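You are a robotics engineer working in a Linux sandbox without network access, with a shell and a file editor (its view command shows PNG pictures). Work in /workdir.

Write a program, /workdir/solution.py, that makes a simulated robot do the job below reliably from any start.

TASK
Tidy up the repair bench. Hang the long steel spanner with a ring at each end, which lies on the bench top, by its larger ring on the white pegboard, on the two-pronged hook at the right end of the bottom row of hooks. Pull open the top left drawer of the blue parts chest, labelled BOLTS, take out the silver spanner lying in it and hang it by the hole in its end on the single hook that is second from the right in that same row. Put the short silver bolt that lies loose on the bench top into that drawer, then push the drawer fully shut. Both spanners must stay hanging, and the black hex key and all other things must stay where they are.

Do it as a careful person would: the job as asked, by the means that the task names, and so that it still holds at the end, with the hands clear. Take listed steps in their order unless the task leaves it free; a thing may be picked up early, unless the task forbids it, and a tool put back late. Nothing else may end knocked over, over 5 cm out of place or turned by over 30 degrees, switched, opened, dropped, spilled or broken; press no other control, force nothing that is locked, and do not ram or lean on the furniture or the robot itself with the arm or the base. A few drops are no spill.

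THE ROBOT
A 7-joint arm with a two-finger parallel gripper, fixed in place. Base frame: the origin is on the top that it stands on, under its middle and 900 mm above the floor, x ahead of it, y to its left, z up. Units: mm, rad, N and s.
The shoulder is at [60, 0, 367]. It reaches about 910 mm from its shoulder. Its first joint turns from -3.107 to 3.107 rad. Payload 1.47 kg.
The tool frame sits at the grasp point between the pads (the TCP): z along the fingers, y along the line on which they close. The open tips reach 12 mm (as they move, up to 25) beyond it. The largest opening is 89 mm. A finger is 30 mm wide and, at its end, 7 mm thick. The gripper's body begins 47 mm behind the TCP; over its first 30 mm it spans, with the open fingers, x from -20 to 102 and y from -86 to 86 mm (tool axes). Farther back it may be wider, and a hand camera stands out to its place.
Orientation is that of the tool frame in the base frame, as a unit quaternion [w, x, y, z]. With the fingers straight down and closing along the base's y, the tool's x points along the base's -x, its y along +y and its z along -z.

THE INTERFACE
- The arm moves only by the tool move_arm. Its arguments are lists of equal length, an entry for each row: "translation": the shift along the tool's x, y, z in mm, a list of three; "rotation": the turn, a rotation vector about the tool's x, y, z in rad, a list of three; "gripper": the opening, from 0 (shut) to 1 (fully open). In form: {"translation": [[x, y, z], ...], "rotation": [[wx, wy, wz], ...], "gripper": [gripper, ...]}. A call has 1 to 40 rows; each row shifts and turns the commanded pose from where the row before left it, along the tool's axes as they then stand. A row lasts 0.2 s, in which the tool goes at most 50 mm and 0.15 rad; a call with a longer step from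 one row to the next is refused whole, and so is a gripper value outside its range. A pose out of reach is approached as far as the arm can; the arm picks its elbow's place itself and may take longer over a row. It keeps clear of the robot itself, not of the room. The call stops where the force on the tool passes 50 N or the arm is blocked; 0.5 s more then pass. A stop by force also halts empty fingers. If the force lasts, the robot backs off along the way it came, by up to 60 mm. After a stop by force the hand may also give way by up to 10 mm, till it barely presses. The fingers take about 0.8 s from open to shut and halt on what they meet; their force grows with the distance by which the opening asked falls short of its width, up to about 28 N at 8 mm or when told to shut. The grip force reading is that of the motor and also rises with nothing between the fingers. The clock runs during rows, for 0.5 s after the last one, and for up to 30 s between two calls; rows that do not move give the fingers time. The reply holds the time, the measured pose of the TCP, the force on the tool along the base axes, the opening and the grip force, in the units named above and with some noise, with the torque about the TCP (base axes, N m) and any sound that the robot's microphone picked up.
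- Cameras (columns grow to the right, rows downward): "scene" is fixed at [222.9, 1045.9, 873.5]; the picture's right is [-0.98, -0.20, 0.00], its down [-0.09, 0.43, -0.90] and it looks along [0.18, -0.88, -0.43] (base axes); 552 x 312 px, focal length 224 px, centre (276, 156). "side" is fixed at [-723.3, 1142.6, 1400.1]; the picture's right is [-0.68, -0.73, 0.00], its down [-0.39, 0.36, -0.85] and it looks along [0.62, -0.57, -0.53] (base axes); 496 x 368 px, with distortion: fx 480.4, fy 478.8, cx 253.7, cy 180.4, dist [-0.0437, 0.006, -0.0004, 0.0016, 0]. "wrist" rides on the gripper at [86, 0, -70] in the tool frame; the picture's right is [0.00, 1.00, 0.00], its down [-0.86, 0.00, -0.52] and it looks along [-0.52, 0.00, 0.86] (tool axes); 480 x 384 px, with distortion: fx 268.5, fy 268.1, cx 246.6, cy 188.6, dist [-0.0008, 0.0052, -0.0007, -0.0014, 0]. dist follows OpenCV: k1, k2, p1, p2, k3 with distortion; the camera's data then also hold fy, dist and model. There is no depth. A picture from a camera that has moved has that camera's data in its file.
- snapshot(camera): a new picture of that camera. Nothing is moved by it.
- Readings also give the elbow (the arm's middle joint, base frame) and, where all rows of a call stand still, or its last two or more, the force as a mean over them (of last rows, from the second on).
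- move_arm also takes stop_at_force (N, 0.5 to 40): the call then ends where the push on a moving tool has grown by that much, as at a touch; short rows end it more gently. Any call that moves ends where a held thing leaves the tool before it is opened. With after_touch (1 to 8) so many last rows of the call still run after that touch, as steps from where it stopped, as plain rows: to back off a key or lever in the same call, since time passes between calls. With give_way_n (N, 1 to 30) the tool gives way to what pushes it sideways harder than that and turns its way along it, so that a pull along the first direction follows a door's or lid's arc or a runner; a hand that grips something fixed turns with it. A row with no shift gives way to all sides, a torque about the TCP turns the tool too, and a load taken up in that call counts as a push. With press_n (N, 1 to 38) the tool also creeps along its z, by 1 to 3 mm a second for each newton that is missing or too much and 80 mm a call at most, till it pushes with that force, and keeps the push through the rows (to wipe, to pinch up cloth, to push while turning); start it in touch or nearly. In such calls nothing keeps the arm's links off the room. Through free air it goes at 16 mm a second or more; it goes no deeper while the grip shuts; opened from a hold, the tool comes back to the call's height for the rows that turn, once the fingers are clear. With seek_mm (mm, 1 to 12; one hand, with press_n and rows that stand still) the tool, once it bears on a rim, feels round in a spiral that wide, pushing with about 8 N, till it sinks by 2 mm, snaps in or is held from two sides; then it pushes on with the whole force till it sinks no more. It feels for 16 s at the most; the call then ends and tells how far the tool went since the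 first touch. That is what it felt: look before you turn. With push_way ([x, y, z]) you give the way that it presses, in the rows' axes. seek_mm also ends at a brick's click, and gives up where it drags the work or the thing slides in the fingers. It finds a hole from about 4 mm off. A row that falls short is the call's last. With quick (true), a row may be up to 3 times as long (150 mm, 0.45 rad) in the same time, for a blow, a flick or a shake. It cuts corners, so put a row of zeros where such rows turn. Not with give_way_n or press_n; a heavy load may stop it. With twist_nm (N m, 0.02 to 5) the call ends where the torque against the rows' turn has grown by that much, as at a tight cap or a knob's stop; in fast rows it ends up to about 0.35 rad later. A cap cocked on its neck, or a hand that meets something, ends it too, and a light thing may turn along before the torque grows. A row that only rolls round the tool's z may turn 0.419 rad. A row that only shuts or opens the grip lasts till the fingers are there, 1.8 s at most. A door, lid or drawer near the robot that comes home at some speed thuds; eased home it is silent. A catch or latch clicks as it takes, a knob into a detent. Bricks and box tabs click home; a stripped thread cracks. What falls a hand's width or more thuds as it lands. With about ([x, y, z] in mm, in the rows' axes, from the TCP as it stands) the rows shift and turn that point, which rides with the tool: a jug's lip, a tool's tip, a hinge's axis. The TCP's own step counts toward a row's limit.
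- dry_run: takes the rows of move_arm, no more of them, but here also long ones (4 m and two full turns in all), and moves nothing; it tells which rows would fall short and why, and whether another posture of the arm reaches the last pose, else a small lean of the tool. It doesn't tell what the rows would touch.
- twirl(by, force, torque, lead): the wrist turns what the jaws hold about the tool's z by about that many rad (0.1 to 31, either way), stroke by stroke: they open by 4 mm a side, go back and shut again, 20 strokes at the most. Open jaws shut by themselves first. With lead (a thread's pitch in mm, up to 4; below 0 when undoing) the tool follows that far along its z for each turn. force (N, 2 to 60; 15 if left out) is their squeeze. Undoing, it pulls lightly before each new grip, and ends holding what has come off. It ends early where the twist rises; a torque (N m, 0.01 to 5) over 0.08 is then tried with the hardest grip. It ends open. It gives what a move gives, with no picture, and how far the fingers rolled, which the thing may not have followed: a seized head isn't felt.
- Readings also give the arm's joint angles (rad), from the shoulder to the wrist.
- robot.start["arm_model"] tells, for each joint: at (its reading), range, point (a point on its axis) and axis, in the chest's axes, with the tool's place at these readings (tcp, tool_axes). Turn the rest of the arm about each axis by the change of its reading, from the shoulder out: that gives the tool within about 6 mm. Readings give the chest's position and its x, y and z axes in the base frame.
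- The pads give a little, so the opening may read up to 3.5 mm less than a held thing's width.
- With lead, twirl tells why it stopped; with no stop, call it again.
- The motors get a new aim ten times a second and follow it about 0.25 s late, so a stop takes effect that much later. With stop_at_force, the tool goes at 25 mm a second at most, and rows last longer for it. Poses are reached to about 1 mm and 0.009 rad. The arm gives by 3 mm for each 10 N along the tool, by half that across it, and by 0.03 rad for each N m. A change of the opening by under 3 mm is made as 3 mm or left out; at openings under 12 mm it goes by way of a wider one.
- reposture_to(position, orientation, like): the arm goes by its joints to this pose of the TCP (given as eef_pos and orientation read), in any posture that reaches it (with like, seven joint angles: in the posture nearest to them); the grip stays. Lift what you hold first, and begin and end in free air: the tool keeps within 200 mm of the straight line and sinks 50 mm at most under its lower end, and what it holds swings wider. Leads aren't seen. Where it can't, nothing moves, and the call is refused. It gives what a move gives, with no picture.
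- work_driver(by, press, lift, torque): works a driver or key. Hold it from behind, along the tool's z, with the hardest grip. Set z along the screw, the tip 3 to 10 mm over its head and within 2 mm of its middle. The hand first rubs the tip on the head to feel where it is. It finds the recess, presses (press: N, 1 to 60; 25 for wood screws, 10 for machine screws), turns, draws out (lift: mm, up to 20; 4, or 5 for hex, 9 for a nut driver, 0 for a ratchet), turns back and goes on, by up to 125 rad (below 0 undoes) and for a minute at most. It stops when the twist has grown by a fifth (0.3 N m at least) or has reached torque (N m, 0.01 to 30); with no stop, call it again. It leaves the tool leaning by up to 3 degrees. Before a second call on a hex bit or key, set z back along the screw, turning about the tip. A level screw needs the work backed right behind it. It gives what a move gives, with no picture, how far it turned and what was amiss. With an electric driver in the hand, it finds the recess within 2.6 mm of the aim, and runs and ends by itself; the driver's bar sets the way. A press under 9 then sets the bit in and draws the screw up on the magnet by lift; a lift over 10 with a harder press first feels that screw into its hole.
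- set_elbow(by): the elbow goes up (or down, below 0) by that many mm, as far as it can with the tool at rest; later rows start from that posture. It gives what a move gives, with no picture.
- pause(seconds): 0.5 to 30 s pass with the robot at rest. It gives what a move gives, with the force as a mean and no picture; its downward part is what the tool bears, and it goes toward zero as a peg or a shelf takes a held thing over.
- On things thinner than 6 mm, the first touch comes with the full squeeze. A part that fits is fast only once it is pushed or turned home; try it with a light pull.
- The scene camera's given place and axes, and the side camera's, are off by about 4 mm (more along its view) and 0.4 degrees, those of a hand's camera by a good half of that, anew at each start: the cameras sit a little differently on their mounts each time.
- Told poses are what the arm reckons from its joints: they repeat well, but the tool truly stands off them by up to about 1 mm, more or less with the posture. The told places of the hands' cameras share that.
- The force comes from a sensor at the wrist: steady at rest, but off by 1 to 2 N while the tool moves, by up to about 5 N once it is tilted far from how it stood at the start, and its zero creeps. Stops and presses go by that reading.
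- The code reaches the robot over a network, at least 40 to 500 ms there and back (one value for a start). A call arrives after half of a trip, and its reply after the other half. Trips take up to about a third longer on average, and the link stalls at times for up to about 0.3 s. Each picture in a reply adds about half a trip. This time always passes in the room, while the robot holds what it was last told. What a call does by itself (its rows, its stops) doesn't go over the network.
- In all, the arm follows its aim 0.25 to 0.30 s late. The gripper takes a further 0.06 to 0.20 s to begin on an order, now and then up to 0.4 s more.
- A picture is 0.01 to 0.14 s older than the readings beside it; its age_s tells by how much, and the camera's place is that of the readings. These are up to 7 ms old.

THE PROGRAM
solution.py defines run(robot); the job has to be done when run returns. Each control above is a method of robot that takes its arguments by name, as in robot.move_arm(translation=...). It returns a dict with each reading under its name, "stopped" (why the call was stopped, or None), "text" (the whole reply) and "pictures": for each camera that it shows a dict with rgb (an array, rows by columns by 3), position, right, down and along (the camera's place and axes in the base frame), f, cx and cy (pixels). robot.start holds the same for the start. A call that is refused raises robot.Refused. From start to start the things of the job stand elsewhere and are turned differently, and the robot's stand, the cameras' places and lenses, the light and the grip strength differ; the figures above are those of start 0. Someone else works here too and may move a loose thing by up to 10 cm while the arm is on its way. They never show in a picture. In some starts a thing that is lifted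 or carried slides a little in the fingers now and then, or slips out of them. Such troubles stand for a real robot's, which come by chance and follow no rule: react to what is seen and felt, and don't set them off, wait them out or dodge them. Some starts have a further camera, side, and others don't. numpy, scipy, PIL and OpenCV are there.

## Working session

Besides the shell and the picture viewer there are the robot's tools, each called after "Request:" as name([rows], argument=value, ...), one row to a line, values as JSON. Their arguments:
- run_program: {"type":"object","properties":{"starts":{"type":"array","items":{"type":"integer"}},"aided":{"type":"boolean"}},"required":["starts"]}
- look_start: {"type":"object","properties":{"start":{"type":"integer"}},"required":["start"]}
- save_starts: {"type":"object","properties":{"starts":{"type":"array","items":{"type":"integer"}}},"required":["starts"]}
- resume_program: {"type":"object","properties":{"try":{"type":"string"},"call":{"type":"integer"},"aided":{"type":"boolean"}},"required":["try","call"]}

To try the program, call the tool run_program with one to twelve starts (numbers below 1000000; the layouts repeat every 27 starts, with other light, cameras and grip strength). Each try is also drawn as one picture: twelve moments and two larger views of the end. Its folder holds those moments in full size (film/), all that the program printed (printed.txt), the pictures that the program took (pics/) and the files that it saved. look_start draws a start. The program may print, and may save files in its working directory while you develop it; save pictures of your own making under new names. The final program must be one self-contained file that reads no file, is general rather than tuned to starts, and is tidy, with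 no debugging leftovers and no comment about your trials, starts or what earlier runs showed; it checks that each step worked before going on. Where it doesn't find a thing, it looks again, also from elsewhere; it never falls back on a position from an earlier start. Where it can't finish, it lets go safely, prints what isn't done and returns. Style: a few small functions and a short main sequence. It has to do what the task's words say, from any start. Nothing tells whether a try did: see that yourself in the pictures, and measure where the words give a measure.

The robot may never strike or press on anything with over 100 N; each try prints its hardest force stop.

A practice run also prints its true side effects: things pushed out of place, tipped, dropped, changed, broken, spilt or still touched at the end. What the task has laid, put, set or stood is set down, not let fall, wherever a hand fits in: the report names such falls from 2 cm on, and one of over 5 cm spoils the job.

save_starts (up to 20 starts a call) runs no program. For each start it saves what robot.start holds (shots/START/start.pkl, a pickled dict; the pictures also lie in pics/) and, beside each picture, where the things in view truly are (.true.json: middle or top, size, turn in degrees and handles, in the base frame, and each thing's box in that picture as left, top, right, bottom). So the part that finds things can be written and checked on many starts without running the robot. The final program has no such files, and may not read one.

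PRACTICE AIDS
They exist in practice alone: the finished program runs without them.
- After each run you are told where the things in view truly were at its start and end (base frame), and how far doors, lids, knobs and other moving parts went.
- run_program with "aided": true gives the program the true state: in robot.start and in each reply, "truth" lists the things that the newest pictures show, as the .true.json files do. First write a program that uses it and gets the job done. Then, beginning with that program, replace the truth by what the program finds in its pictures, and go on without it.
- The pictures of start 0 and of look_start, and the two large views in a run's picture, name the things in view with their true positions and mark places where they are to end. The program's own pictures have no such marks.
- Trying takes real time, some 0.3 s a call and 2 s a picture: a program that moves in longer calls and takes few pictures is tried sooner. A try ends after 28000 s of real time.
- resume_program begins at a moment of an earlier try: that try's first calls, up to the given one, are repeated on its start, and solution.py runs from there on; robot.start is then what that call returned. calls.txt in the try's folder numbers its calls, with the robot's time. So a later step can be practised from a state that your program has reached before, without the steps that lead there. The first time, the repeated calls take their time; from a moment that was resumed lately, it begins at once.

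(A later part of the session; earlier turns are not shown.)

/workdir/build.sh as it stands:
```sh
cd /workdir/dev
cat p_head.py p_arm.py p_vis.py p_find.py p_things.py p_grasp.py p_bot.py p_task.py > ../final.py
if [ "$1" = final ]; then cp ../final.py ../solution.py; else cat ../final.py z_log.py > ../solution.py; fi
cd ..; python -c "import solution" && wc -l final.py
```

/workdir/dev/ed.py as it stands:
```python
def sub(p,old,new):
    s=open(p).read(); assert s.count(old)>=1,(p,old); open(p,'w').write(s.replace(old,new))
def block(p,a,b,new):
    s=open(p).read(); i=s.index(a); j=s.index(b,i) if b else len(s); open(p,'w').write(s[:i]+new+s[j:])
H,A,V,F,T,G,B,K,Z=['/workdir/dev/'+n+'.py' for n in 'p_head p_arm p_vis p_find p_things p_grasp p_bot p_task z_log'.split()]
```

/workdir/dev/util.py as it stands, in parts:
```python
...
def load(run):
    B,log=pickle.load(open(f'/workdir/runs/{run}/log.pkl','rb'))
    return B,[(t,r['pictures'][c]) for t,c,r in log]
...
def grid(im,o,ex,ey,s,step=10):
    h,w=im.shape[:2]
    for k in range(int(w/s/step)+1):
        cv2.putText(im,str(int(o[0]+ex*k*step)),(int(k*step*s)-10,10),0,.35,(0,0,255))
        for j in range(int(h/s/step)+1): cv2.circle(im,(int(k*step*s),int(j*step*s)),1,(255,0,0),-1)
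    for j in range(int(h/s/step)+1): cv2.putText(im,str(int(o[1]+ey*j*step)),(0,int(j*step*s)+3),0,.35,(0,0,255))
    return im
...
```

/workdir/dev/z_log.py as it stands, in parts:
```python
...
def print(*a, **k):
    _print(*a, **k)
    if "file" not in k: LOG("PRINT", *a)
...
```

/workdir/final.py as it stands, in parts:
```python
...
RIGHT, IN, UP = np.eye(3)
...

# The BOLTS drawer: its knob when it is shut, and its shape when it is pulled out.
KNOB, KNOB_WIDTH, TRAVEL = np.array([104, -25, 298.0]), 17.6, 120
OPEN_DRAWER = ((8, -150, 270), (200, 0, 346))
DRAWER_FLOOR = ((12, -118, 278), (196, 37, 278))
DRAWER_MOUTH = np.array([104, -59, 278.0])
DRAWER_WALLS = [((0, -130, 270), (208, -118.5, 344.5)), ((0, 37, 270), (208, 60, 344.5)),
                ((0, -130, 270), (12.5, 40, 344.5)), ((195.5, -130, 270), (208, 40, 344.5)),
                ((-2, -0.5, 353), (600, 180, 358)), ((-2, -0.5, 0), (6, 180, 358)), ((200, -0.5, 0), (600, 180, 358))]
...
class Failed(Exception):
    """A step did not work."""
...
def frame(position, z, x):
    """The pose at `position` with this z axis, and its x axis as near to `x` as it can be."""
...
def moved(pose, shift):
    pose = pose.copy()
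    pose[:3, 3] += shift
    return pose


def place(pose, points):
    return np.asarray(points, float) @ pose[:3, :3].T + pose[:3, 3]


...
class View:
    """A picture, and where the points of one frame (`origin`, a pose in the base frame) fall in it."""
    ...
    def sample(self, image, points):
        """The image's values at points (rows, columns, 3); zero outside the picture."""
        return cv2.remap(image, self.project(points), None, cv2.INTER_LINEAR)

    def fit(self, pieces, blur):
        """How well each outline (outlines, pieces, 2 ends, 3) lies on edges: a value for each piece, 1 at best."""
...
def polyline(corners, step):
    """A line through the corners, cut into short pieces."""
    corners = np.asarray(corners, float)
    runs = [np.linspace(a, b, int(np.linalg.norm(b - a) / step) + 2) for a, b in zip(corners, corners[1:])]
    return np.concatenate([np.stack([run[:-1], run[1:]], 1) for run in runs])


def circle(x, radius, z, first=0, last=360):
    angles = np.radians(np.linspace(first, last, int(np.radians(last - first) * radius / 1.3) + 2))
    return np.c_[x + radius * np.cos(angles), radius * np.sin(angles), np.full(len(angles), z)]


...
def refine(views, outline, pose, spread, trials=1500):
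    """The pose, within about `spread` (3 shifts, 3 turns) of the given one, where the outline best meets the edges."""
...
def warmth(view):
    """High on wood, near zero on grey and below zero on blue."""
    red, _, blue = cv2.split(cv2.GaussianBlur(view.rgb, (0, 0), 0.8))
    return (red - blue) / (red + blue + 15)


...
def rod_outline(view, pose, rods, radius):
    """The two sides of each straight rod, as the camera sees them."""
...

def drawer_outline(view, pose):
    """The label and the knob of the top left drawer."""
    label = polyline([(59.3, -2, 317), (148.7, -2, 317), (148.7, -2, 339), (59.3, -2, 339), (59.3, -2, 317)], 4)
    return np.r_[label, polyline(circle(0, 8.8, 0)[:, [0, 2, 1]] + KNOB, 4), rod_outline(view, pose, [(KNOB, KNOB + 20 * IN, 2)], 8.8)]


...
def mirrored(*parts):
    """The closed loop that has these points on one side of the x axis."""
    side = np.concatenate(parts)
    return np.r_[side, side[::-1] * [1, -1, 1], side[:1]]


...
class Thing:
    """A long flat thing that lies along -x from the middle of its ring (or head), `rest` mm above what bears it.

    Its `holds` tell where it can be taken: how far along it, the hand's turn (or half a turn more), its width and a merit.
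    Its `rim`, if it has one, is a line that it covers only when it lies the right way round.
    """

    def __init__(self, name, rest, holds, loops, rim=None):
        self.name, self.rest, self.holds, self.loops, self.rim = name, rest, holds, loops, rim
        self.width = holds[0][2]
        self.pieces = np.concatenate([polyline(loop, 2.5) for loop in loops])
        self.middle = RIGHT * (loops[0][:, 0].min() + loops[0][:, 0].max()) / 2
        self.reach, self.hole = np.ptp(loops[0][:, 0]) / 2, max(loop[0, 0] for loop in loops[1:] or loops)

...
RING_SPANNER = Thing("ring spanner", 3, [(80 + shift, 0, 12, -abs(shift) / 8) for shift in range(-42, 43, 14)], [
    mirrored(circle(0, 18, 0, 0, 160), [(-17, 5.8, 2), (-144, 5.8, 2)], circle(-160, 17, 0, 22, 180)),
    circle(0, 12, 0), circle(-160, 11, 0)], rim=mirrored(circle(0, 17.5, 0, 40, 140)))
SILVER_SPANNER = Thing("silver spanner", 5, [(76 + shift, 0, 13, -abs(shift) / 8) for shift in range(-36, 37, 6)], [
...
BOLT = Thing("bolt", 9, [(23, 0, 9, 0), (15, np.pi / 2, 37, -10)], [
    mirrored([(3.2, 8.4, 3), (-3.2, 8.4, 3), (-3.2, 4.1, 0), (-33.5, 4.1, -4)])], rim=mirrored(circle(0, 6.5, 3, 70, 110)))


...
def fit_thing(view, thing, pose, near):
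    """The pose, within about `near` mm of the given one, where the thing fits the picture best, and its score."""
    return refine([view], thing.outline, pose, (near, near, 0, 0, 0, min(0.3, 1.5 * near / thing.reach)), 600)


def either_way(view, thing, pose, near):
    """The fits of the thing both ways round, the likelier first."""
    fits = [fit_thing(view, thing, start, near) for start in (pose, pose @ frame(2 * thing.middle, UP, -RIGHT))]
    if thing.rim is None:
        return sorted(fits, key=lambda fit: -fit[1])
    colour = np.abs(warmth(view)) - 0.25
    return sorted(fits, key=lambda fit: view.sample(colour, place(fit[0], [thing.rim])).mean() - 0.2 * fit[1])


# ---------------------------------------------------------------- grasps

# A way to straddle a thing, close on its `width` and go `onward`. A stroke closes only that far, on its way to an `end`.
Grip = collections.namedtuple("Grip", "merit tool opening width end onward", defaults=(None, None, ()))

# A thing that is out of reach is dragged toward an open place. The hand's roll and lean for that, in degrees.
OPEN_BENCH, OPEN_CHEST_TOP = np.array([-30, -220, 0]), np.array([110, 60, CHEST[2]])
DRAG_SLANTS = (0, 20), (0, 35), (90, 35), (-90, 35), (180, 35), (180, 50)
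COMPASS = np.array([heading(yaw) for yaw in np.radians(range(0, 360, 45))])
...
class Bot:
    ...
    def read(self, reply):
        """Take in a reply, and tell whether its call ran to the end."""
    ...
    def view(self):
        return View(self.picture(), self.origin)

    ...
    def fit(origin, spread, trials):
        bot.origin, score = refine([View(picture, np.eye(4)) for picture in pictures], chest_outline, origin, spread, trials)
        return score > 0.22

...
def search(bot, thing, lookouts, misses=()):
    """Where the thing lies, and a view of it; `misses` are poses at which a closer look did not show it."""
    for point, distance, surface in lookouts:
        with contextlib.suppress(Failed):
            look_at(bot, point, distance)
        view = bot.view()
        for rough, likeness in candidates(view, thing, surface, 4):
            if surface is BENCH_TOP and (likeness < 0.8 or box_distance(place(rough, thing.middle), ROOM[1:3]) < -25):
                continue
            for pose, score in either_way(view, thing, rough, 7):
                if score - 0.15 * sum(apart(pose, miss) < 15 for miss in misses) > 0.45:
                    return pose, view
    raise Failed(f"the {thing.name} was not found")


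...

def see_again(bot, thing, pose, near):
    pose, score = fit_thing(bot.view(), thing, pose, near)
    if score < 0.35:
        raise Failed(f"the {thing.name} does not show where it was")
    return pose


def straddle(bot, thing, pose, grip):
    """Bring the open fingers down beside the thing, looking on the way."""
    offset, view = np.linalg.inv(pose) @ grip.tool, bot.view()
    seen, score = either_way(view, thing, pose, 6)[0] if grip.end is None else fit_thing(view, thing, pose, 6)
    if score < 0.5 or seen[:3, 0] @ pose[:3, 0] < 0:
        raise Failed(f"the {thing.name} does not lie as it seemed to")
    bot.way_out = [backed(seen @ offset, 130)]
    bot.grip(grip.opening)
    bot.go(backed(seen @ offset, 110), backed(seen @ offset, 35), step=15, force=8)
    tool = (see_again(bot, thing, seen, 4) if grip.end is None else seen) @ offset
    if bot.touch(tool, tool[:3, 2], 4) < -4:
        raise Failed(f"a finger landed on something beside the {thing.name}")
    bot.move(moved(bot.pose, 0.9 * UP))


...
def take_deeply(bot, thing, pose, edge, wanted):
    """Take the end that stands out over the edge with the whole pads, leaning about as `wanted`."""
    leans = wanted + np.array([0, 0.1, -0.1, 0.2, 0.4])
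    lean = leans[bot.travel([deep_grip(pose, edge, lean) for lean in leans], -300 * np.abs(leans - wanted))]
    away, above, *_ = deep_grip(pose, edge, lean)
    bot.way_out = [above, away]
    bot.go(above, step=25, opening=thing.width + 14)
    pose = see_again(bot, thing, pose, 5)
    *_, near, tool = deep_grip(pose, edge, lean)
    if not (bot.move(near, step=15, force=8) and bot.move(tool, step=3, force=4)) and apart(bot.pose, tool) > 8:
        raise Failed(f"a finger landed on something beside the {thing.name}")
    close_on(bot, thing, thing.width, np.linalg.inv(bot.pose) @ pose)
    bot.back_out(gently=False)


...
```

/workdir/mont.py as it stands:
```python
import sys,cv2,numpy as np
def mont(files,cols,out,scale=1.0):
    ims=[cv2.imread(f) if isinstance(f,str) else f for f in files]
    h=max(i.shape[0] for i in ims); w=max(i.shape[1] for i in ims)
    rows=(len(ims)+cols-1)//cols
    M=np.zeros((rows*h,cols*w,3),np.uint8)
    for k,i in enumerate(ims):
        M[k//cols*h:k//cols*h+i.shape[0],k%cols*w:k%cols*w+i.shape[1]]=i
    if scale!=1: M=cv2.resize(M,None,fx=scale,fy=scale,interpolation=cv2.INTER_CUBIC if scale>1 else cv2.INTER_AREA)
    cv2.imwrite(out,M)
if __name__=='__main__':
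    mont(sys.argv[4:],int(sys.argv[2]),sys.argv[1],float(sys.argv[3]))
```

View /workdir/v/a.png

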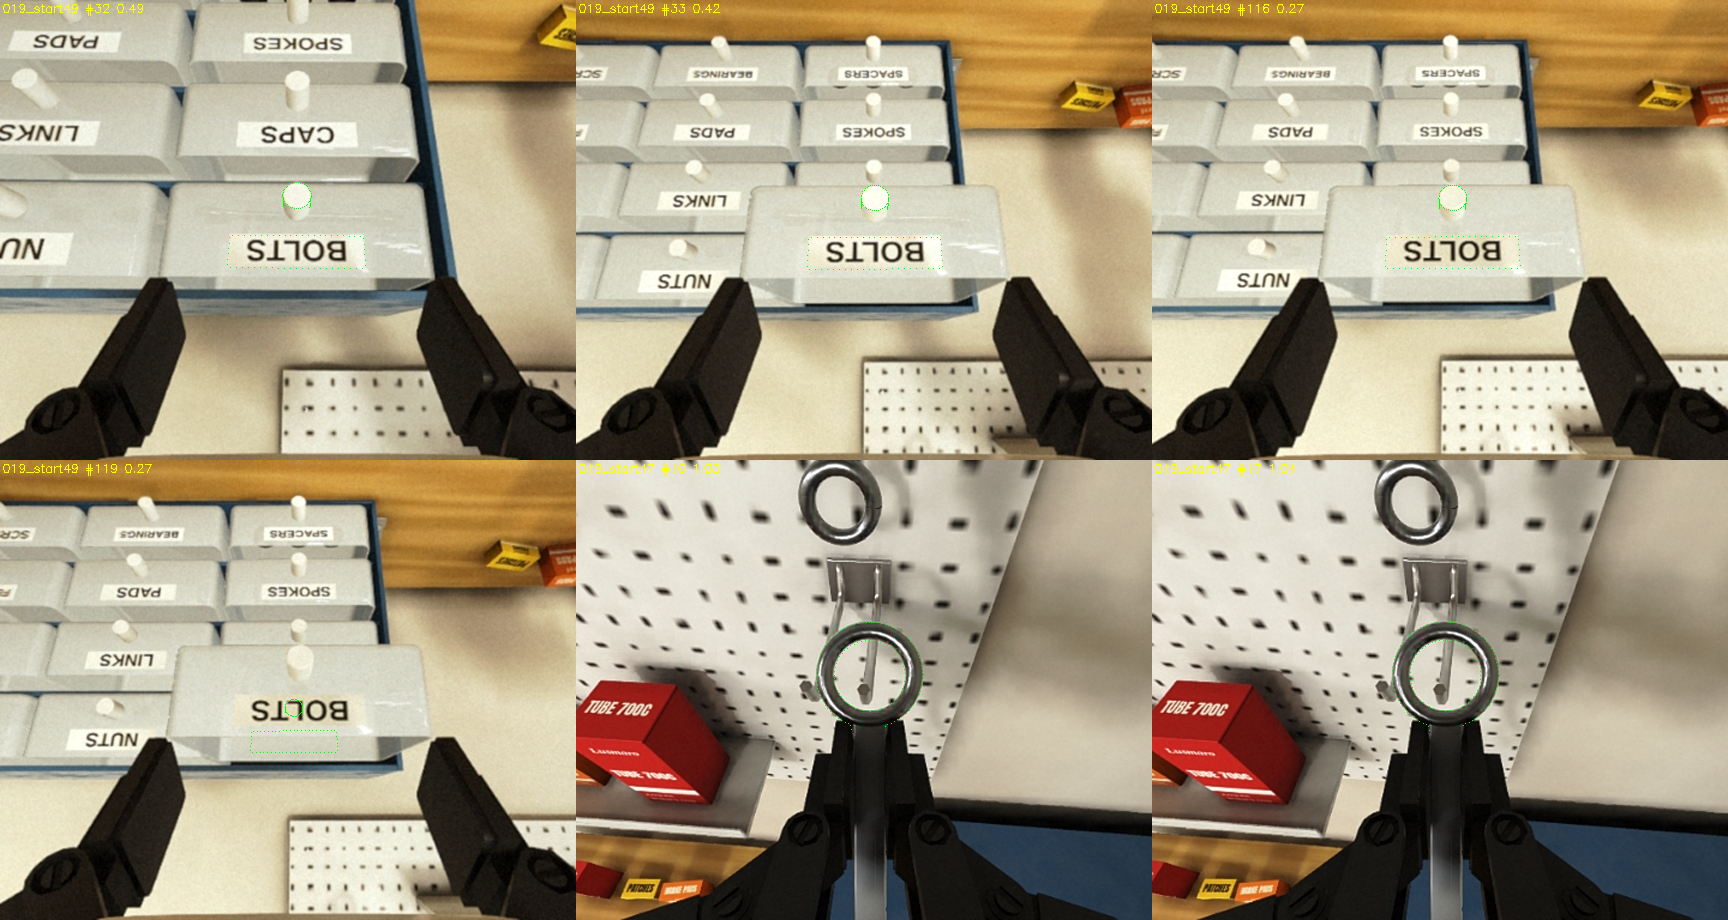

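```bash
cd /workdir && cat > dev/t_label.py <<'E'
import sys,pickle,glob; sys.path.insert(0,'/workdir'); sys.path.insert(0,'/workdir/dev')
from final import *
from util import grid
ims=[]; s=14
xs,zs=np.arange(64,144,1/s),np.arange(340,316,-1/s)
X,Z=np.meshgrid(xs,zs)
for run in ('019_start47','019_start45','019_start52','016_start29','016_start30','019_start43'):
    S=pickle.load(open(f'/workdir/runs/{run}/log.pkl','rb'))
    V=[v for v in S['views'] if v[1].startswith('see_drawer')]
    n,who,origin,tool,lens,r=V[1]
    pic=dict(r['pictures']['wrist']); pic['position']=pic['position']+tool[:3,:3]@lens
    v=View(pic,origin); P,sc=refine([v],drawer_outline,moved(np.eye(4),-120*IN),(3,8,2,0,0,0)); print(P[:3,3],sc)
    ims.append(v.sample(v.rgb,place(P,np.dstack([X,0*X-2,Z]))))
im=np.uint8(np.mean(ims,0)[:,:,::-1]).copy()
cv2.imwrite('/workdir/v/a.png',grid(im,(64,340),1,-1,s,2))
E
python dev/t_label.py
```

```text
[   0.56 -117.87   -1.79] 0.67240083
[   3.12 -116.77   -1.58] 0.55665195
[   0.22 -117.38   -1.8 ] 0.55704653
[   0.63 -116.39   -1.61] 0.5866452
[   1.16 -117.81   -1.67] 0.5284763
[  -1.16 -118.29   -1.12] 0.5414714
```

View /workdir/v/a.png

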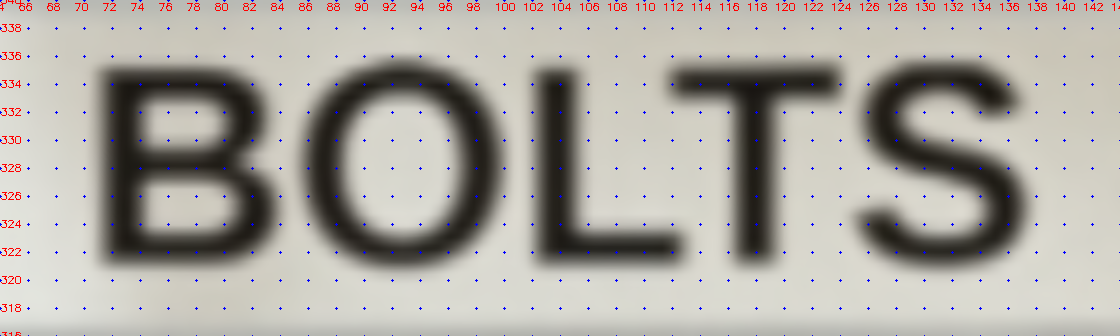

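```bash
cd /workdir && cp -r dev/p_*.py dev/z_log.py $(mkdir -p dev/bak019 && echo dev/bak019) && python - <<'E'
exec(open('/workdir/dev/ed.py').read())
sub(H,'''KNOB, KNOB_WIDTH, TRAVEL = np.array([104, -25, 298.0]), 17.6, 120
''','''KNOB, KNOB_WIDTH, TRAVEL = np.array([104, -25, 298.0]), 17.6, 120
LETTERS = [[(81.7, 331.5), (79.5, 334), (72.7, 334), (72.7, 322.3), (80, 322.3), (82.3, 325.3), (80, 328.4), (74, 328.4)],
           [(92.7 + 5.8 * np.cos(a), 328.2 + 6.1 * np.sin(a)) for a in np.radians(range(0, 361, 30))],
           [(103.6, 335), (103.6, 322.3), (112.5, 322.3)], [(112, 334), (124, 334)], [(118, 333), (118, 321.3)],
           [(135.5, 332.5), (131, 334.3), (127, 332.5), (128, 329.7), (135, 326.8), (136, 324), (131.5, 322), (127, 324)]]
''')
sub(H,"# The BOLTS drawer: its knob when it is shut, and its shape when it is pulled out.","# The BOLTS drawer: its knob and the strokes (x, z) of its name when it is shut, and its shape when it is pulled out.")
block(F,'def drawer_outline','',"")  if False else None
s=open(F).read(); i=s.index('def drawer_outline')
open(F,'w').write(s[:i]+'''def front_outline(view, pose):
    """The label and the knob of the top left drawer."""
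    label = polyline([(59.3, -2, 317), (148.7, -2, 317), (148.7, -2, 339), (59.3, -2, 339), (59.3, -2, 317)], 4)
    return np.r_[label, polyline(circle(0, 8.8, 0)[:, [0, 2, 1]] + KNOB, 4), rod_outline(view, pose, [(KNOB, KNOB + 20 * IN, 2)], 8.8)]


def drawer_outline(view, pose):
    strokes = [(a, b, 2.5) for line in LETTERS for a, b in itertools.pairwise(np.insert(line, 1, -2, axis=1))]
    return np.r_[front_outline(view, pose), rod_outline(view, pose, strokes, 1.3)]


def corner_outline(view, pose):
    """The chest's top left corner, with the drawer under the top left one."""
    edges = [polyline([(-1, 0, 150), (-1, 0, 358), (250, 0, 358)], 5), polyline([(10, 0, 353.5), (250, 0, 353.5)], 5)]
    return np.concatenate(edges + [front_outline(view, pose) - 90 * UP])
''')
sub(T,'''    Its `rim`, if it has one, is a line that it covers only when it lies the right way round.
''','''    Its `rims`, if it has any, are a line that it covers and one that it leaves bare only when it lies the right way round.
''')
sub(T,"loops, rim=None):\n        self.name, self.rest, self.holds, self.loops, self.rim = name, rest, holds, loops, rim","loops, rims=()):\n        self.name, self.rest, self.holds, self.loops, self.rims = name, rest, holds, loops, rims")
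sub(T,"rim=mirrored(circle(0, 17.5, 0, 40, 140)))","rims=[mirrored(circle(0, radius, 0, 40, 140)) for radius in (18, 12)])")
sub(T,"(-33.5, 4.1, -4)])], rim=mirrored(circle(0, 6.5, 3, 70, 110)))","(-33.5, 4.1, -4)])],\n    rims=[mirrored(circle(x, 6.5, z, 70, 110)) for x, z in ((0, 3), (-30, -3))])")
s=open(T).read(); i=s.index('def either_way')
open(T,'w').write(s[:i]+'''def either_way(view, thing, pose, near):
    """The fits of the thing both ways round, the likelier first."""
    def doubt(fit):
        colours = [view.sample(np.abs(warmth(view)), place(fit[0], [rim])).mean() for rim in thing.rims]
        return -np.diff(colours).sum() - 0.2 * fit[1]

    return sorted((fit_thing(view, thing, start, near) for start in (pose, pose @ frame(2 * thing.middle, UP, -RIGHT))), key=doubt)


def shows_smaller_ring(view, pose):
    """Whether a close view shows the ring spanner's smaller ring where its larger one should be."""
    def score(*radii):
        ring = np.concatenate([polyline(circle(0, radius, 0, -150, 150), 2) for radius in radii])
        return refine([view], lambda *_: ring, pose, (3, 2, 0, 0, 0, 0), 300)[1]

    return score(11.4, 17) > score(12.6, 18.4)
''')
sub(K,'''def see_again(bot, thing, pose, near):
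    pose, score = fit_thing(bot.view(), thing, pose, near)
''','''def see_again(view, thing, pose, near):
    pose, score = fit_thing(view, thing, pose, near)
''')
sub(K,"see_again(bot, thing, seen, 4)","see_again(bot.view(), thing, seen, 4)")
sub(K,'''    pose = see_again(bot, thing, pose, 5)
''','''    view = bot.view()
    pose = see_again(view, thing, pose, 5)
    if thing is RING_SPANNER and shows_smaller_ring(view, pose):
        raise Failed("the ring spanner lies with its smaller ring outward")
''')
E
sh build.sh
cat > dev/t_label2.py <<'E'
import sys,pickle,glob; sys.path.insert(0,'/workdir')
from final import *
np.set_printoptions(precision=1,suppress=True,linewidth=200)
for run in sorted(glob.glob('/workdir/runs/019_*')+glob.glob('/workdir/runs/016_start[34]*')):
    S=pickle.load(open(f'{run}/log.pkl','rb')); out=[]
    for n,who,origin,tool,lens,r in [v for v in S['views'] if v[1].startswith('see_drawer')][:6]:
        pic=dict(r['pictures']['wrist']); pic['position']=pic['position']+tool[:3,:3]@lens
        y=place(np.linalg.inv(origin),tool[:3,3])[1]; d=120*(y<-170)
        if d==0: origin=refine([View(pic,np.eye(4))],corner_outline,origin,(12,12,3,0,0,.03),3000)[0]
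        v=View(pic,origin); P,sc=refine([v],drawer_outline,moved(np.eye(4),-d*IN),(3,TRAVEL,0,0,0,0))
        P2,s2=refine([v],drawer_outline,moved(np.eye(4),(-d+(75 if d else -75))*IN),(3,45,0,0,0,0))
        out.append('%.1f %.2f (%.2f)'%(P[1,3],sc,s2))
    print(run[-11:],' | '.join(out))
E
time python dev/t_label2.py
```

```text
1324 final.py
016_start30 -2.6 0.86 (0.10) | -123.5 0.82 (0.05) | -123.7 0.81 (0.07) | -2.3 0.88 (0.09)
016_start31 -2.4 0.87 (0.09) | -123.8 0.81 (0.10) | -123.1 0.73 (0.11) | -123.0 0.81 (0.32) | -3.1 0.88 (0.09)
016_start32 -1.6 0.93 (0.10) | -122.2 0.88 (0.10) | -121.0 0.92 (0.11) | -1.9 0.92 (0.09)
016_start38 -2.4 0.83 (0.09) | -123.5 0.77 (0.09) | -123.4 0.79 (0.09) | -2.8 0.84 (0.09)
016_start39 -2.6 0.74 (0.11) | -123.0 0.71 (0.05) | -122.4 0.68 (0.13) | -122.3 0.67 (0.19) | -2.6 0.73 (0.08)
016_start42 -2.9 0.80 (0.07) | -123.3 0.75 (0.14) | -123.8 0.69 (0.32) | -122.4 0.77 (0.06) | -122.2 0.85 (0.13) | -3.5 0.83 (0.08)
019_start43 -2.7 0.83 (0.10) | -122.0 0.83 (0.12) | -122.2 0.83 (0.12) | -2.6 0.81 (0.07)
019_start44 -2.3 0.85 (0.14) | -121.4 0.84 (0.07) | -121.6 0.83 (0.02) | -1.9 0.85 (0.09)
019_start45 -1.1 0.91 (0.13) | -122.3 0.85 (0.07) | -122.2 0.83 (0.05) | -1.1 0.89 (0.09)
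019_start46 -3.3 0.75 (0.09) | -123.9 0.70 (0.05) | -124.9 0.65 (0.25) | -124.4 0.69 (0.08) | -125.0 0.67 (0.04) | -124.7 0.64 (0.18)
019_start47 -2.7 0.99 (0.10) | -123.5 0.96 (0.10) | -123.2 0.96 (0.11) | -2.4 0.99 (0.11)
019_start48 -3.0 0.86 (0.12) | -122.1 0.86 (0.09) | -121.4 0.83 (0.10) | -3.4 0.83 (0.09)
019_start49 -2.3 0.84 (0.08) | -121.7 0.82 (0.13) | -123.7 0.71 (0.15) | -122.9 0.72 (0.32) | -125.2 0.67 (0.07) | -122.9 0.71 (0.13)
019_start50 -2.9 0.86 (0.09) | -122.4 0.86 (0.10)
019_start51 -1.7 0.89 (0.12) | -121.7 0.88 (0.10) | -120.0 0.87 (0.09) | -2.6 0.85 (0.09)
019_start52 -2.2 0.83 (0.07) | -122.6 0.81 (0.09) | -122.6 0.80 (0.09) | -1.6 0.83 (0.06)
019_start53 -2.1 0.97 (0.14) | -122.9 0.93 (0.10)
019_start54 -2.5 0.82 (0.10) | -122.3 0.81 (0.08)
real	1m16.932s
user	1m12.273s
sys	0m4.072s
```

```bash
cd /workdir && cat dev/cover.py dev/cov2.sh; cat dev/sim.py | head -150; cat dev/simsbg.sh dev/mkres.sh dev/z_resume.py
```

```text
"""coverage: can a thing lying anywhere be picked up (with drags)? cover.py layout thing n seed"""
import sys; sys.path.insert(0,'/workdir/dev')
from sim import *
import sim
def one(R,thing,P,drawer):
    bot=Bot.__new__(Bot); R.bot=bot
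    bot.robot,bot.arm,bot.origin,bot.drawer,bot.way_out,bot.thing,bot.held,bot.taken,bot.lens=R,Arm(R.start),R.C,drawer,[],None,None,None,np.zeros(3)
    R.q=np.array(R.start['joint angles']); R.T=R.arm.forward(R.q[None])[0][0]; R.op=89; R.held=None; bot.read(R.reply()); bot.asked=89; R.notes=[]; R.said.clear(); R.low=(99,'')
    R.world={thing:P}
    bot.go(moved(bot.pose, IN * min(0, -60 - bot.pose[1, 3])))
    look={RING_SPANNER:OVER_BENCH+OVER_CHEST,SILVER_SPANNER:OVER_DRAWER+OVER_CHEST+OVER_BENCH,BOLT:OVER_BENCH}[thing]
    for k in range(2):
        try:
            e=pick_up(bot,thing,look)
            if thing is not BOLT:
                far=np.linalg.norm(place(bot.origin,(DOUBLE_HOOK if thing is RING_SPANNER else SINGLE_HOOK).bend)-bot.arm.points[0])>680
                take_deeply(bot,thing,lay_at_edge(bot,*e),e[0],-.62 if far else -.42)
                if not e[1]: R.notes.append('indirect')
            return 'ok'
        except Failed as t: R.said.append(str(t)); recover(bot,True)
    return 'FAIL'
i=int(sys.argv[1]); thing={'r':RING_SPANNER,'s':SILVER_SPANNER,'b':BOLT}[sys.argv[2]]; rng=np.random.default_rng(int(sys.argv[4]))
R=sim.setup(i,0,0); drawer=0 if thing is RING_SPANNER else 120
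for n in range(int(sys.argv[3])):
    while 1:
        top=thing is not BOLT and rng.random()<.15
        p=np.array([rng.uniform(10,200),rng.uniform(10,170),358]) if top else np.array([rng.uniform(-260,200),rng.uniform(-330,190),0])
        P=thing.lying(p,rng.uniform(0,6.28)); X=place(P,thing.loops[0])
        if X[:,1].max()<195 and (top or box_distance(X,[((0,0,0),CHEST),ROOM[2]]).min()>0 and box_distance(place(R.C,X),STAND).min()>0): break
    t=time.process_time(); res=one(R,thing,P,drawer)
    print(i,sys.argv[2],p.round().astype(int).tolist(),round(np.degrees(yaw_of(P))),res,f'{time.process_time()-t:.0f}s',R.low[0],*[f'{k}x{len(list(g))}' for k,g in itertools.groupby(R.said+R.notes)],flush=True)
export OMP_NUM_THREADS=1 OPENBLAS_NUM_THREADS=1; cd /workdir
(for a in $1; do python dev/cover.py $(echo $a | tr , ' '); done > /tmp/c0.txt 2>&1) &
(for a in $2; do python dev/cover.py $(echo $a | tr , ' '); done > /tmp/c1.txt 2>&1); wait
cat /tmp/c0.txt /tmp/c1.txt | grep -c ' ok '; cat /tmp/c0.txt /tmp/c1.txt | grep -v ' ok [0-9]*s [0-9]*\( indirectx1\)\?$' | sed 's/the arm found no way/NOWAY/g; s/the [a-z ]* was not found/NOTFOUND/g' | cut -c1-190
"""kinematic stand-in for the robot: sim.py first last [seed] [trouble]"""
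import sys,time,types,traceback; sys.path.insert(0,'/workdir'); sys.path.insert(0,'/workdir/dev')
import final as F
from final import *
from util import start
np.set_printoptions(precision=2,suppress=True,linewidth=200)
SIL={2:(71,-158,206),4:(72,-177,124),9:(70,-157,6),12:(63,-186,194),13:(64,-211,184),15:(98,-179,244),17:(67,-199,-28),18:(69,-214,-3),20:(46,-177,58),21:(71,-178,-51),26:(71,-180,-119)}
class Refused(Exception): pass
class Fake:
    Refused=Refused
    def __init__(s,i,seed,trouble):
        s.start,B,th=start(i); s.C=moved(B,B[:3,:3]@(-37,-140.4,0)); s.arm=Arm(s.start); s.arm.low[[3,5]]=0.3,-1.6
        s.q=np.array(s.start['joint angles']); s.op=89.; s.held=None; s.rng=np.random.default_rng(seed*100+i); s.trouble=trouble
        s.T=s.arm.forward(s.q[None])[0][0]; s.notes=[]; s.far={}; s.low=(99,''); s.n=s.nr=0; s.t=0
        s.world={}
        for thing,name,nom in ((RING_SPANNER,'19 mm ring spanner',(-45,-220,90)),(BOLT,'axle bolt',(-160,-290,0))):
            t=th.get(name); p,yaw=(place(np.linalg.inv(s.C),t['centre']),np.radians(t['yaw'])-yaw_of(s.C)) if t else (np.r_[nom[:2],0],np.radians(nom[2]))
            if thing is RING_SPANNER and trouble and s.rng.random()<.5: yaw+=np.pi
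            s.world[thing]=thing.lying(p*(1,1,0),yaw)
            if trouble: s.scatter(thing,100)
        u,n,yaw=SIL.get(i%27,(68,-206,0)); s.world[SILVER_SPANNER]=SILVER_SPANNER.lying(np.array([u+37,n+140.4,278]),np.radians(yaw))
        if trouble>1: s.in_drawer()
    def in_drawer(s):
        while 1:
            P=SILVER_SPANNER.lying(np.array([104+s.rng.normal(0,15),-55+s.rng.normal(0,20),278]),s.rng.uniform(0,6.28))
            if box_distance(place(P,SILVER_SPANNER.loops[0]),DRAWER_WALLS).min()>0: s.world[SILVER_SPANNER]=P; return
    def scatter(s,thing,d):
        P=s.world[thing]
        for _ in range(300):
            Q=thing.lying(thing.under(P,-thing.middle[0])*(1,1,0)+heading(s.rng.uniform(0,7))*d*s.rng.random()**.5,yaw_of(P)+s.rng.normal(0,.4))
            X=place(Q,thing.loops[0])
            if box_distance(X,ROOM[1:3]).min()>5 and box_distance(place(s.C,X),STAND).min()>5 and X[:,1].min()>-395: s.world[thing]=Q; return
    def reply(s,stopped=None):
        s.n+=1
        return dict(eef_pos=s.T[:3,3].copy(),orientation=np.roll(Rotation.from_matrix(s.T[:3,:3]).as_quat(),1),opening=s.op,stopped=stopped,**{'joint angles':s.q.copy()})
    def check(s,q):
        f=sys._getframe(2); names=[]
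        while f and len(names)<4: names.append(f.f_code.co_name); f=f.f_back
        boxes=ROOM if 'slide_drawer' in names else s.bot.boxes
        c=s.arm.clearance(q,(np.linalg.inv(s.C),boxes),HAND_BALLS[:3]); k=c.argmin()
        if c[k]<s.low[0] and s.n>1:
            cen,rad=s.arm.balls(q[[k]],HAND_BALLS[:3]); what='self'
            for j,b in list(enumerate(boxes))+[('stand',0)]:
                d=box_distance(cen[0,5:],STAND)-rad[5:]+15 if j=='stand' else box_distance(place(np.linalg.inv(s.C),cen[0,7:]),[b])-rad[7:]
                if d.min()<c[k]+.01: what=f'box {j} ball {d.argmin()+(5 if j=="stand" else 7)}'
            s.low=(round(c[k]),what,'<'.join(names))
    def out(s,q):
        m=(np.linalg.inv(s.C)@s.arm.forward(q)[0]@s.held[1]@np.r_[s.held[0].middle,1])[:,:3]; m=m[m[:,2]>90]
        if len(m): s.far[s.held[0].name[0]]=min(s.far.get(s.held[0].name[0],0),round(m[:,1].min()))
    def snapshot(s,camera): return dict(pictures=dict(wrist=s.start['pictures']['wrist']))
    def move_arm(s,translation,rotation,gripper,stop_at_force=None):
        stopped=None; qs=[]
        for k,(t,w,g) in enumerate(zip(translation,rotation,gripper)):
            if (stop_at_force==3 and k>=5) or (stop_at_force==12 and k>=4): stopped='touch'; break
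            T=posed(s.T,np.r_[t,w][None])[0]; q,good=s.arm.inverse(T,s.q[None],8); s.q=q[0]; qs.append(s.q); s.t+=.2
            s.T=T if good[0] else s.arm.forward(q)[0][0]
            if not good[0] and apart(s.T,T)>3: s.notes.append('short %s'%s.q); break
        s.t+=.7; s.check(np.array(qs)); P=np.linalg.inv(s.C)@s.T
        if s.held:
            s.world[s.held[0]]=P@s.held[1]; s.out(np.array(qs))
            if g>0:
                thing=s.held[0]; s.held=None; s.op=g*89
            elif s.trouble and s.n-s.held[2]<1.5 and s.rng.random()<.3:
                thing=s.held[0]; s.world[thing]=s.held[3]; s.held=None; s.op=0; stopped='slip'
                s.in_drawer() if in_drawer(s.world[thing]) else s.scatter(thing,30)
        elif g==0 and (s.op==0 or len(gripper)>1 or not any(np.linalg.norm(place(Q,t.middle)-P[:3,3])<90 for t,Q in s.world.items()) and P[2,3]<280): s.op=0
        elif g==0:
            s.op=17.6 if abs(P[2,3]-304)<3 and P[1,2]>.6 and abs(P[0,3]-104)<2 and abs(P[0,2])<.01 else 0
            for thing,Q in s.world.items():
                if np.linalg.norm(place(Q,thing.middle)-P[:3,3])<60 and not s.op:
                    s.held=thing,np.linalg.inv(P)@Q,s.n,Q; s.op=thing.width if abs(P[:3,1]@Q[:3,0])<.5 else 37
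        else: s.op=g*89
        return s.reply(stopped)
    def reposture_to(s,position,orientation,like):
        T=np.eye(4); T[:3]=np.c_[Rotation.from_quat(np.roll(orientation,-1)).as_matrix(),position]
        q=s.arm.inverse(T,np.array([like])+s.rng.normal(0,.04,7),10)[0]; e=s.arm.forward(q)[1][0,3,2]-min(T[2,3],570); s.nr+=1; s.t+=2
        if e<-30: s.notes.append('low elbow %.0f'%e)
        s.check(np.linspace(s.q,q[0],8)); s.held and s.out(np.linspace(s.q,q[0],8)); s.q,s.T=q[0],T
        return s.reply()
def fake_map(R,xs,ys):
    P=np.dstack(np.meshgrid(xs,ys,[0])); free=(box_distance(place(R.C,P),STAND)>20)&(box_distance(P,[((-240,-130,-1),(-150,-60,1)),((50,-340,-1),(250,-290,1))])>0)
    for Q in R.world.values():
        if Q[2,3]<20: free&=np.linalg.norm(P-Q[:3,3],axis=-1)>30
    return np.where(free[...,None],(200.,150,70),(50.,50,50))
def fake_clutter(R,thing):
    def f(ground,xs,ys):
        P=place(ground,np.dstack(np.meshgrid(xs,ys,[0]))); bad=(box_distance(place(R.C,P),STAND)<3)|(box_distance(P,[((-240,-130,-1),(-150,-60,1)),((50,-340,-1),(250,-290,1))])<0)
        for t,Q in R.world.items():
            if t is not thing and Q[2,3]<20: bad|=np.linalg.norm(P-place(Q,t.middle),axis=-1)<15
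        return bad.mean()
    return f
class V:
    rgb=np.zeros((4,4,3))
    def sample(s,im,p): return np.zeros(p.shape[:2])
def setup(i,seed,trouble):
    R=Fake(i,seed,trouble); said=R.said=[]
    F.refine=lambda views,outline,pose,spread,trials=0:(pose,1.)
    F.locate_bench=lambda p:R.C; F.View=lambda *a:V(); F.clutter=lambda v,thing,pose:fake_clutter(R,thing); F.flat_map=lambda v,im,h,xs,ys:fake_map(R,xs,ys)
    F.either_way=lambda v,thing,pose,near:[(pose,1.)]
    def candidates(view,thing,surface,count):
        P=R.world[thing]; cam=place(np.linalg.inv(R.T)@R.C,place(P,thing.middle))-(86,0,-70)
        return [(P,1.2)] if abs(P[2,3]-thing.rest-surface[0][2])<3 and unit(cam)@(-.52,0,.86)>.8 else []
    F.candidates=candidates
    def touch(b,pose,way,force): b.move(pose,step=15); return 0
    Bot.touch=touch
    def sweep2(first,stroke):
        thing,P=min(R.world.items(),key=lambda e:np.linalg.norm(place(e[1],e[0].middle)-first[:3,3])); mid=thing.under(P,-thing.middle[0])
        if not stroke.width: mid=mid+.85*(stroke.end-stroke.tool)[:3,3]; yaw=yaw_of(P)+(0 if in_drawer(P) else R.rng.normal(0,.2)); R.notes.append('drag')
        else:
            way=stroke.end[:3,0]*np.sign(stroke.end[:3,0]@P[:3,0]); yaw=np.arctan2(np.sign(way[1])*np.sin(.8),np.sign(way[0])*np.cos(.8)); mid=DRAWER_MOUTH+(0,4,0)
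        R.world[thing]=thing.lying(mid,yaw); R.dragging=True
        return sweep(first,stroke)
    F.sweep=sweep2
    def init(b,r): R.bot=b; INIT(b,r)
    Bot.__init__=init
    def say(t):
        e=sys.exc_info()[2]; where='<'.join(f.name for f in traceback.extract_tb(e)[::-1][:4]) if e else ''
        if 'slipped' not in t: said.append(t.replace('Trouble: ','')+(' @'+where if where else ''))
    F.print=say
    return R
def simulate(i,seed,trouble):
    R=setup(i,seed,trouble); said=R.said
    t=time.process_time(); F.run(R)
    out=[f'{k}x{len(list(g))}' for k,g in itertools.groupby(said[:-1]+R.notes)]
    print(i,seed,'base',np.linalg.inv(R.C)[:2,3].round().tolist(),'OK' if 'tidy' in said[-1] else said[-1],f'calls {R.n} rep {R.nr} t {R.t:.0f} cpu {time.process_time()-t:.0f} clr',R.low,R.far,*out,flush=True)
    return R
INIT=Bot.__init__
if __name__=='__main__':
    import os
    if 'LEAN' in os.environ: F.LEAN[:]=eval(os.environ['LEAN'])
    for i in eval(sys.argv[1]): simulate(i,int(sys.argv[2]),int(sys.argv[3]))
export OMP_NUM_THREADS=1 OPENBLAS_NUM_THREADS=1; cd /workdir
timeout 3000 python dev/sim.py "list($1)[0::2]" $2 $3 > /tmp/s0.txt 2>&1 &
timeout 3000 python dev/sim.py "list($1)[1::2]" $2 $3 > /tmp/s1.txt 2>&1; wait
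cat /tmp/s0.txt /tmp/s1.txt | sed 's/<<lambda>//g; s/; put the bolt.*drawer calls/ calls/; s/\.0//g' | sort -n | cut -c1-${4:-260}
cd /workdir; sh build.sh; echo "RUN, CALL, STEPS = '$1', $2, $3" >> solution.py; cat dev/z_resume.py >> solution.py

def run(robot):
    S = pickle.load(open(f'/workdir/runs/{RUN}/log.pkl', 'rb'))
    import json
    st = pickle.load(open(f'/workdir/runs/{RUN}/start.pkl', 'rb')) if 'start' not in S and __import__('os').path.exists(f'/workdir/runs/{RUN}/start.pkl') else S.get('start') or pickle.load(open(f'/workdir/shots/{RUN.split("start")[1]}/start.pkl', 'rb'))
    r = _R(robot); now = robot.start; r.start = st; _S['start'] = st
    bot = Bot(r)
    c = [c for c in S['calls'] if c[0] <= CALL][-1]
    bot.read(c[4]); bot.asked = bot.opening; bot.origin, bot.drawer = c[5], c[6]; r.n = CALL
    if c[7] and bot.opening > 4:
        bot.thing = {t.name: t for t in (RING_SPANNER, SILVER_SPANNER, BOLT)}[c[7]]; bot.held = bot.taken = c[8]; bot.asked = 0
    steps = [lambda: hang(bot, RING_SPANNER, DOUBLE_HOOK, OVER_BENCH + OVER_CHEST), lambda: slide_drawer(bot, TRAVEL),
             lambda: hang(bot, SILVER_SPANNER, SINGLE_HOOK, OVER_DRAWER + OVER_CHEST + OVER_BENCH), lambda: stow_bolt(bot), lambda: slide_drawer(bot, 0)]
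    try:
        for k in STEPS: print('step', k, persist(bot, steps[k]))
    finally:
        pickle.dump(_S, open("log.pkl", "wb")); LOG("cpu", time.process_time())
```

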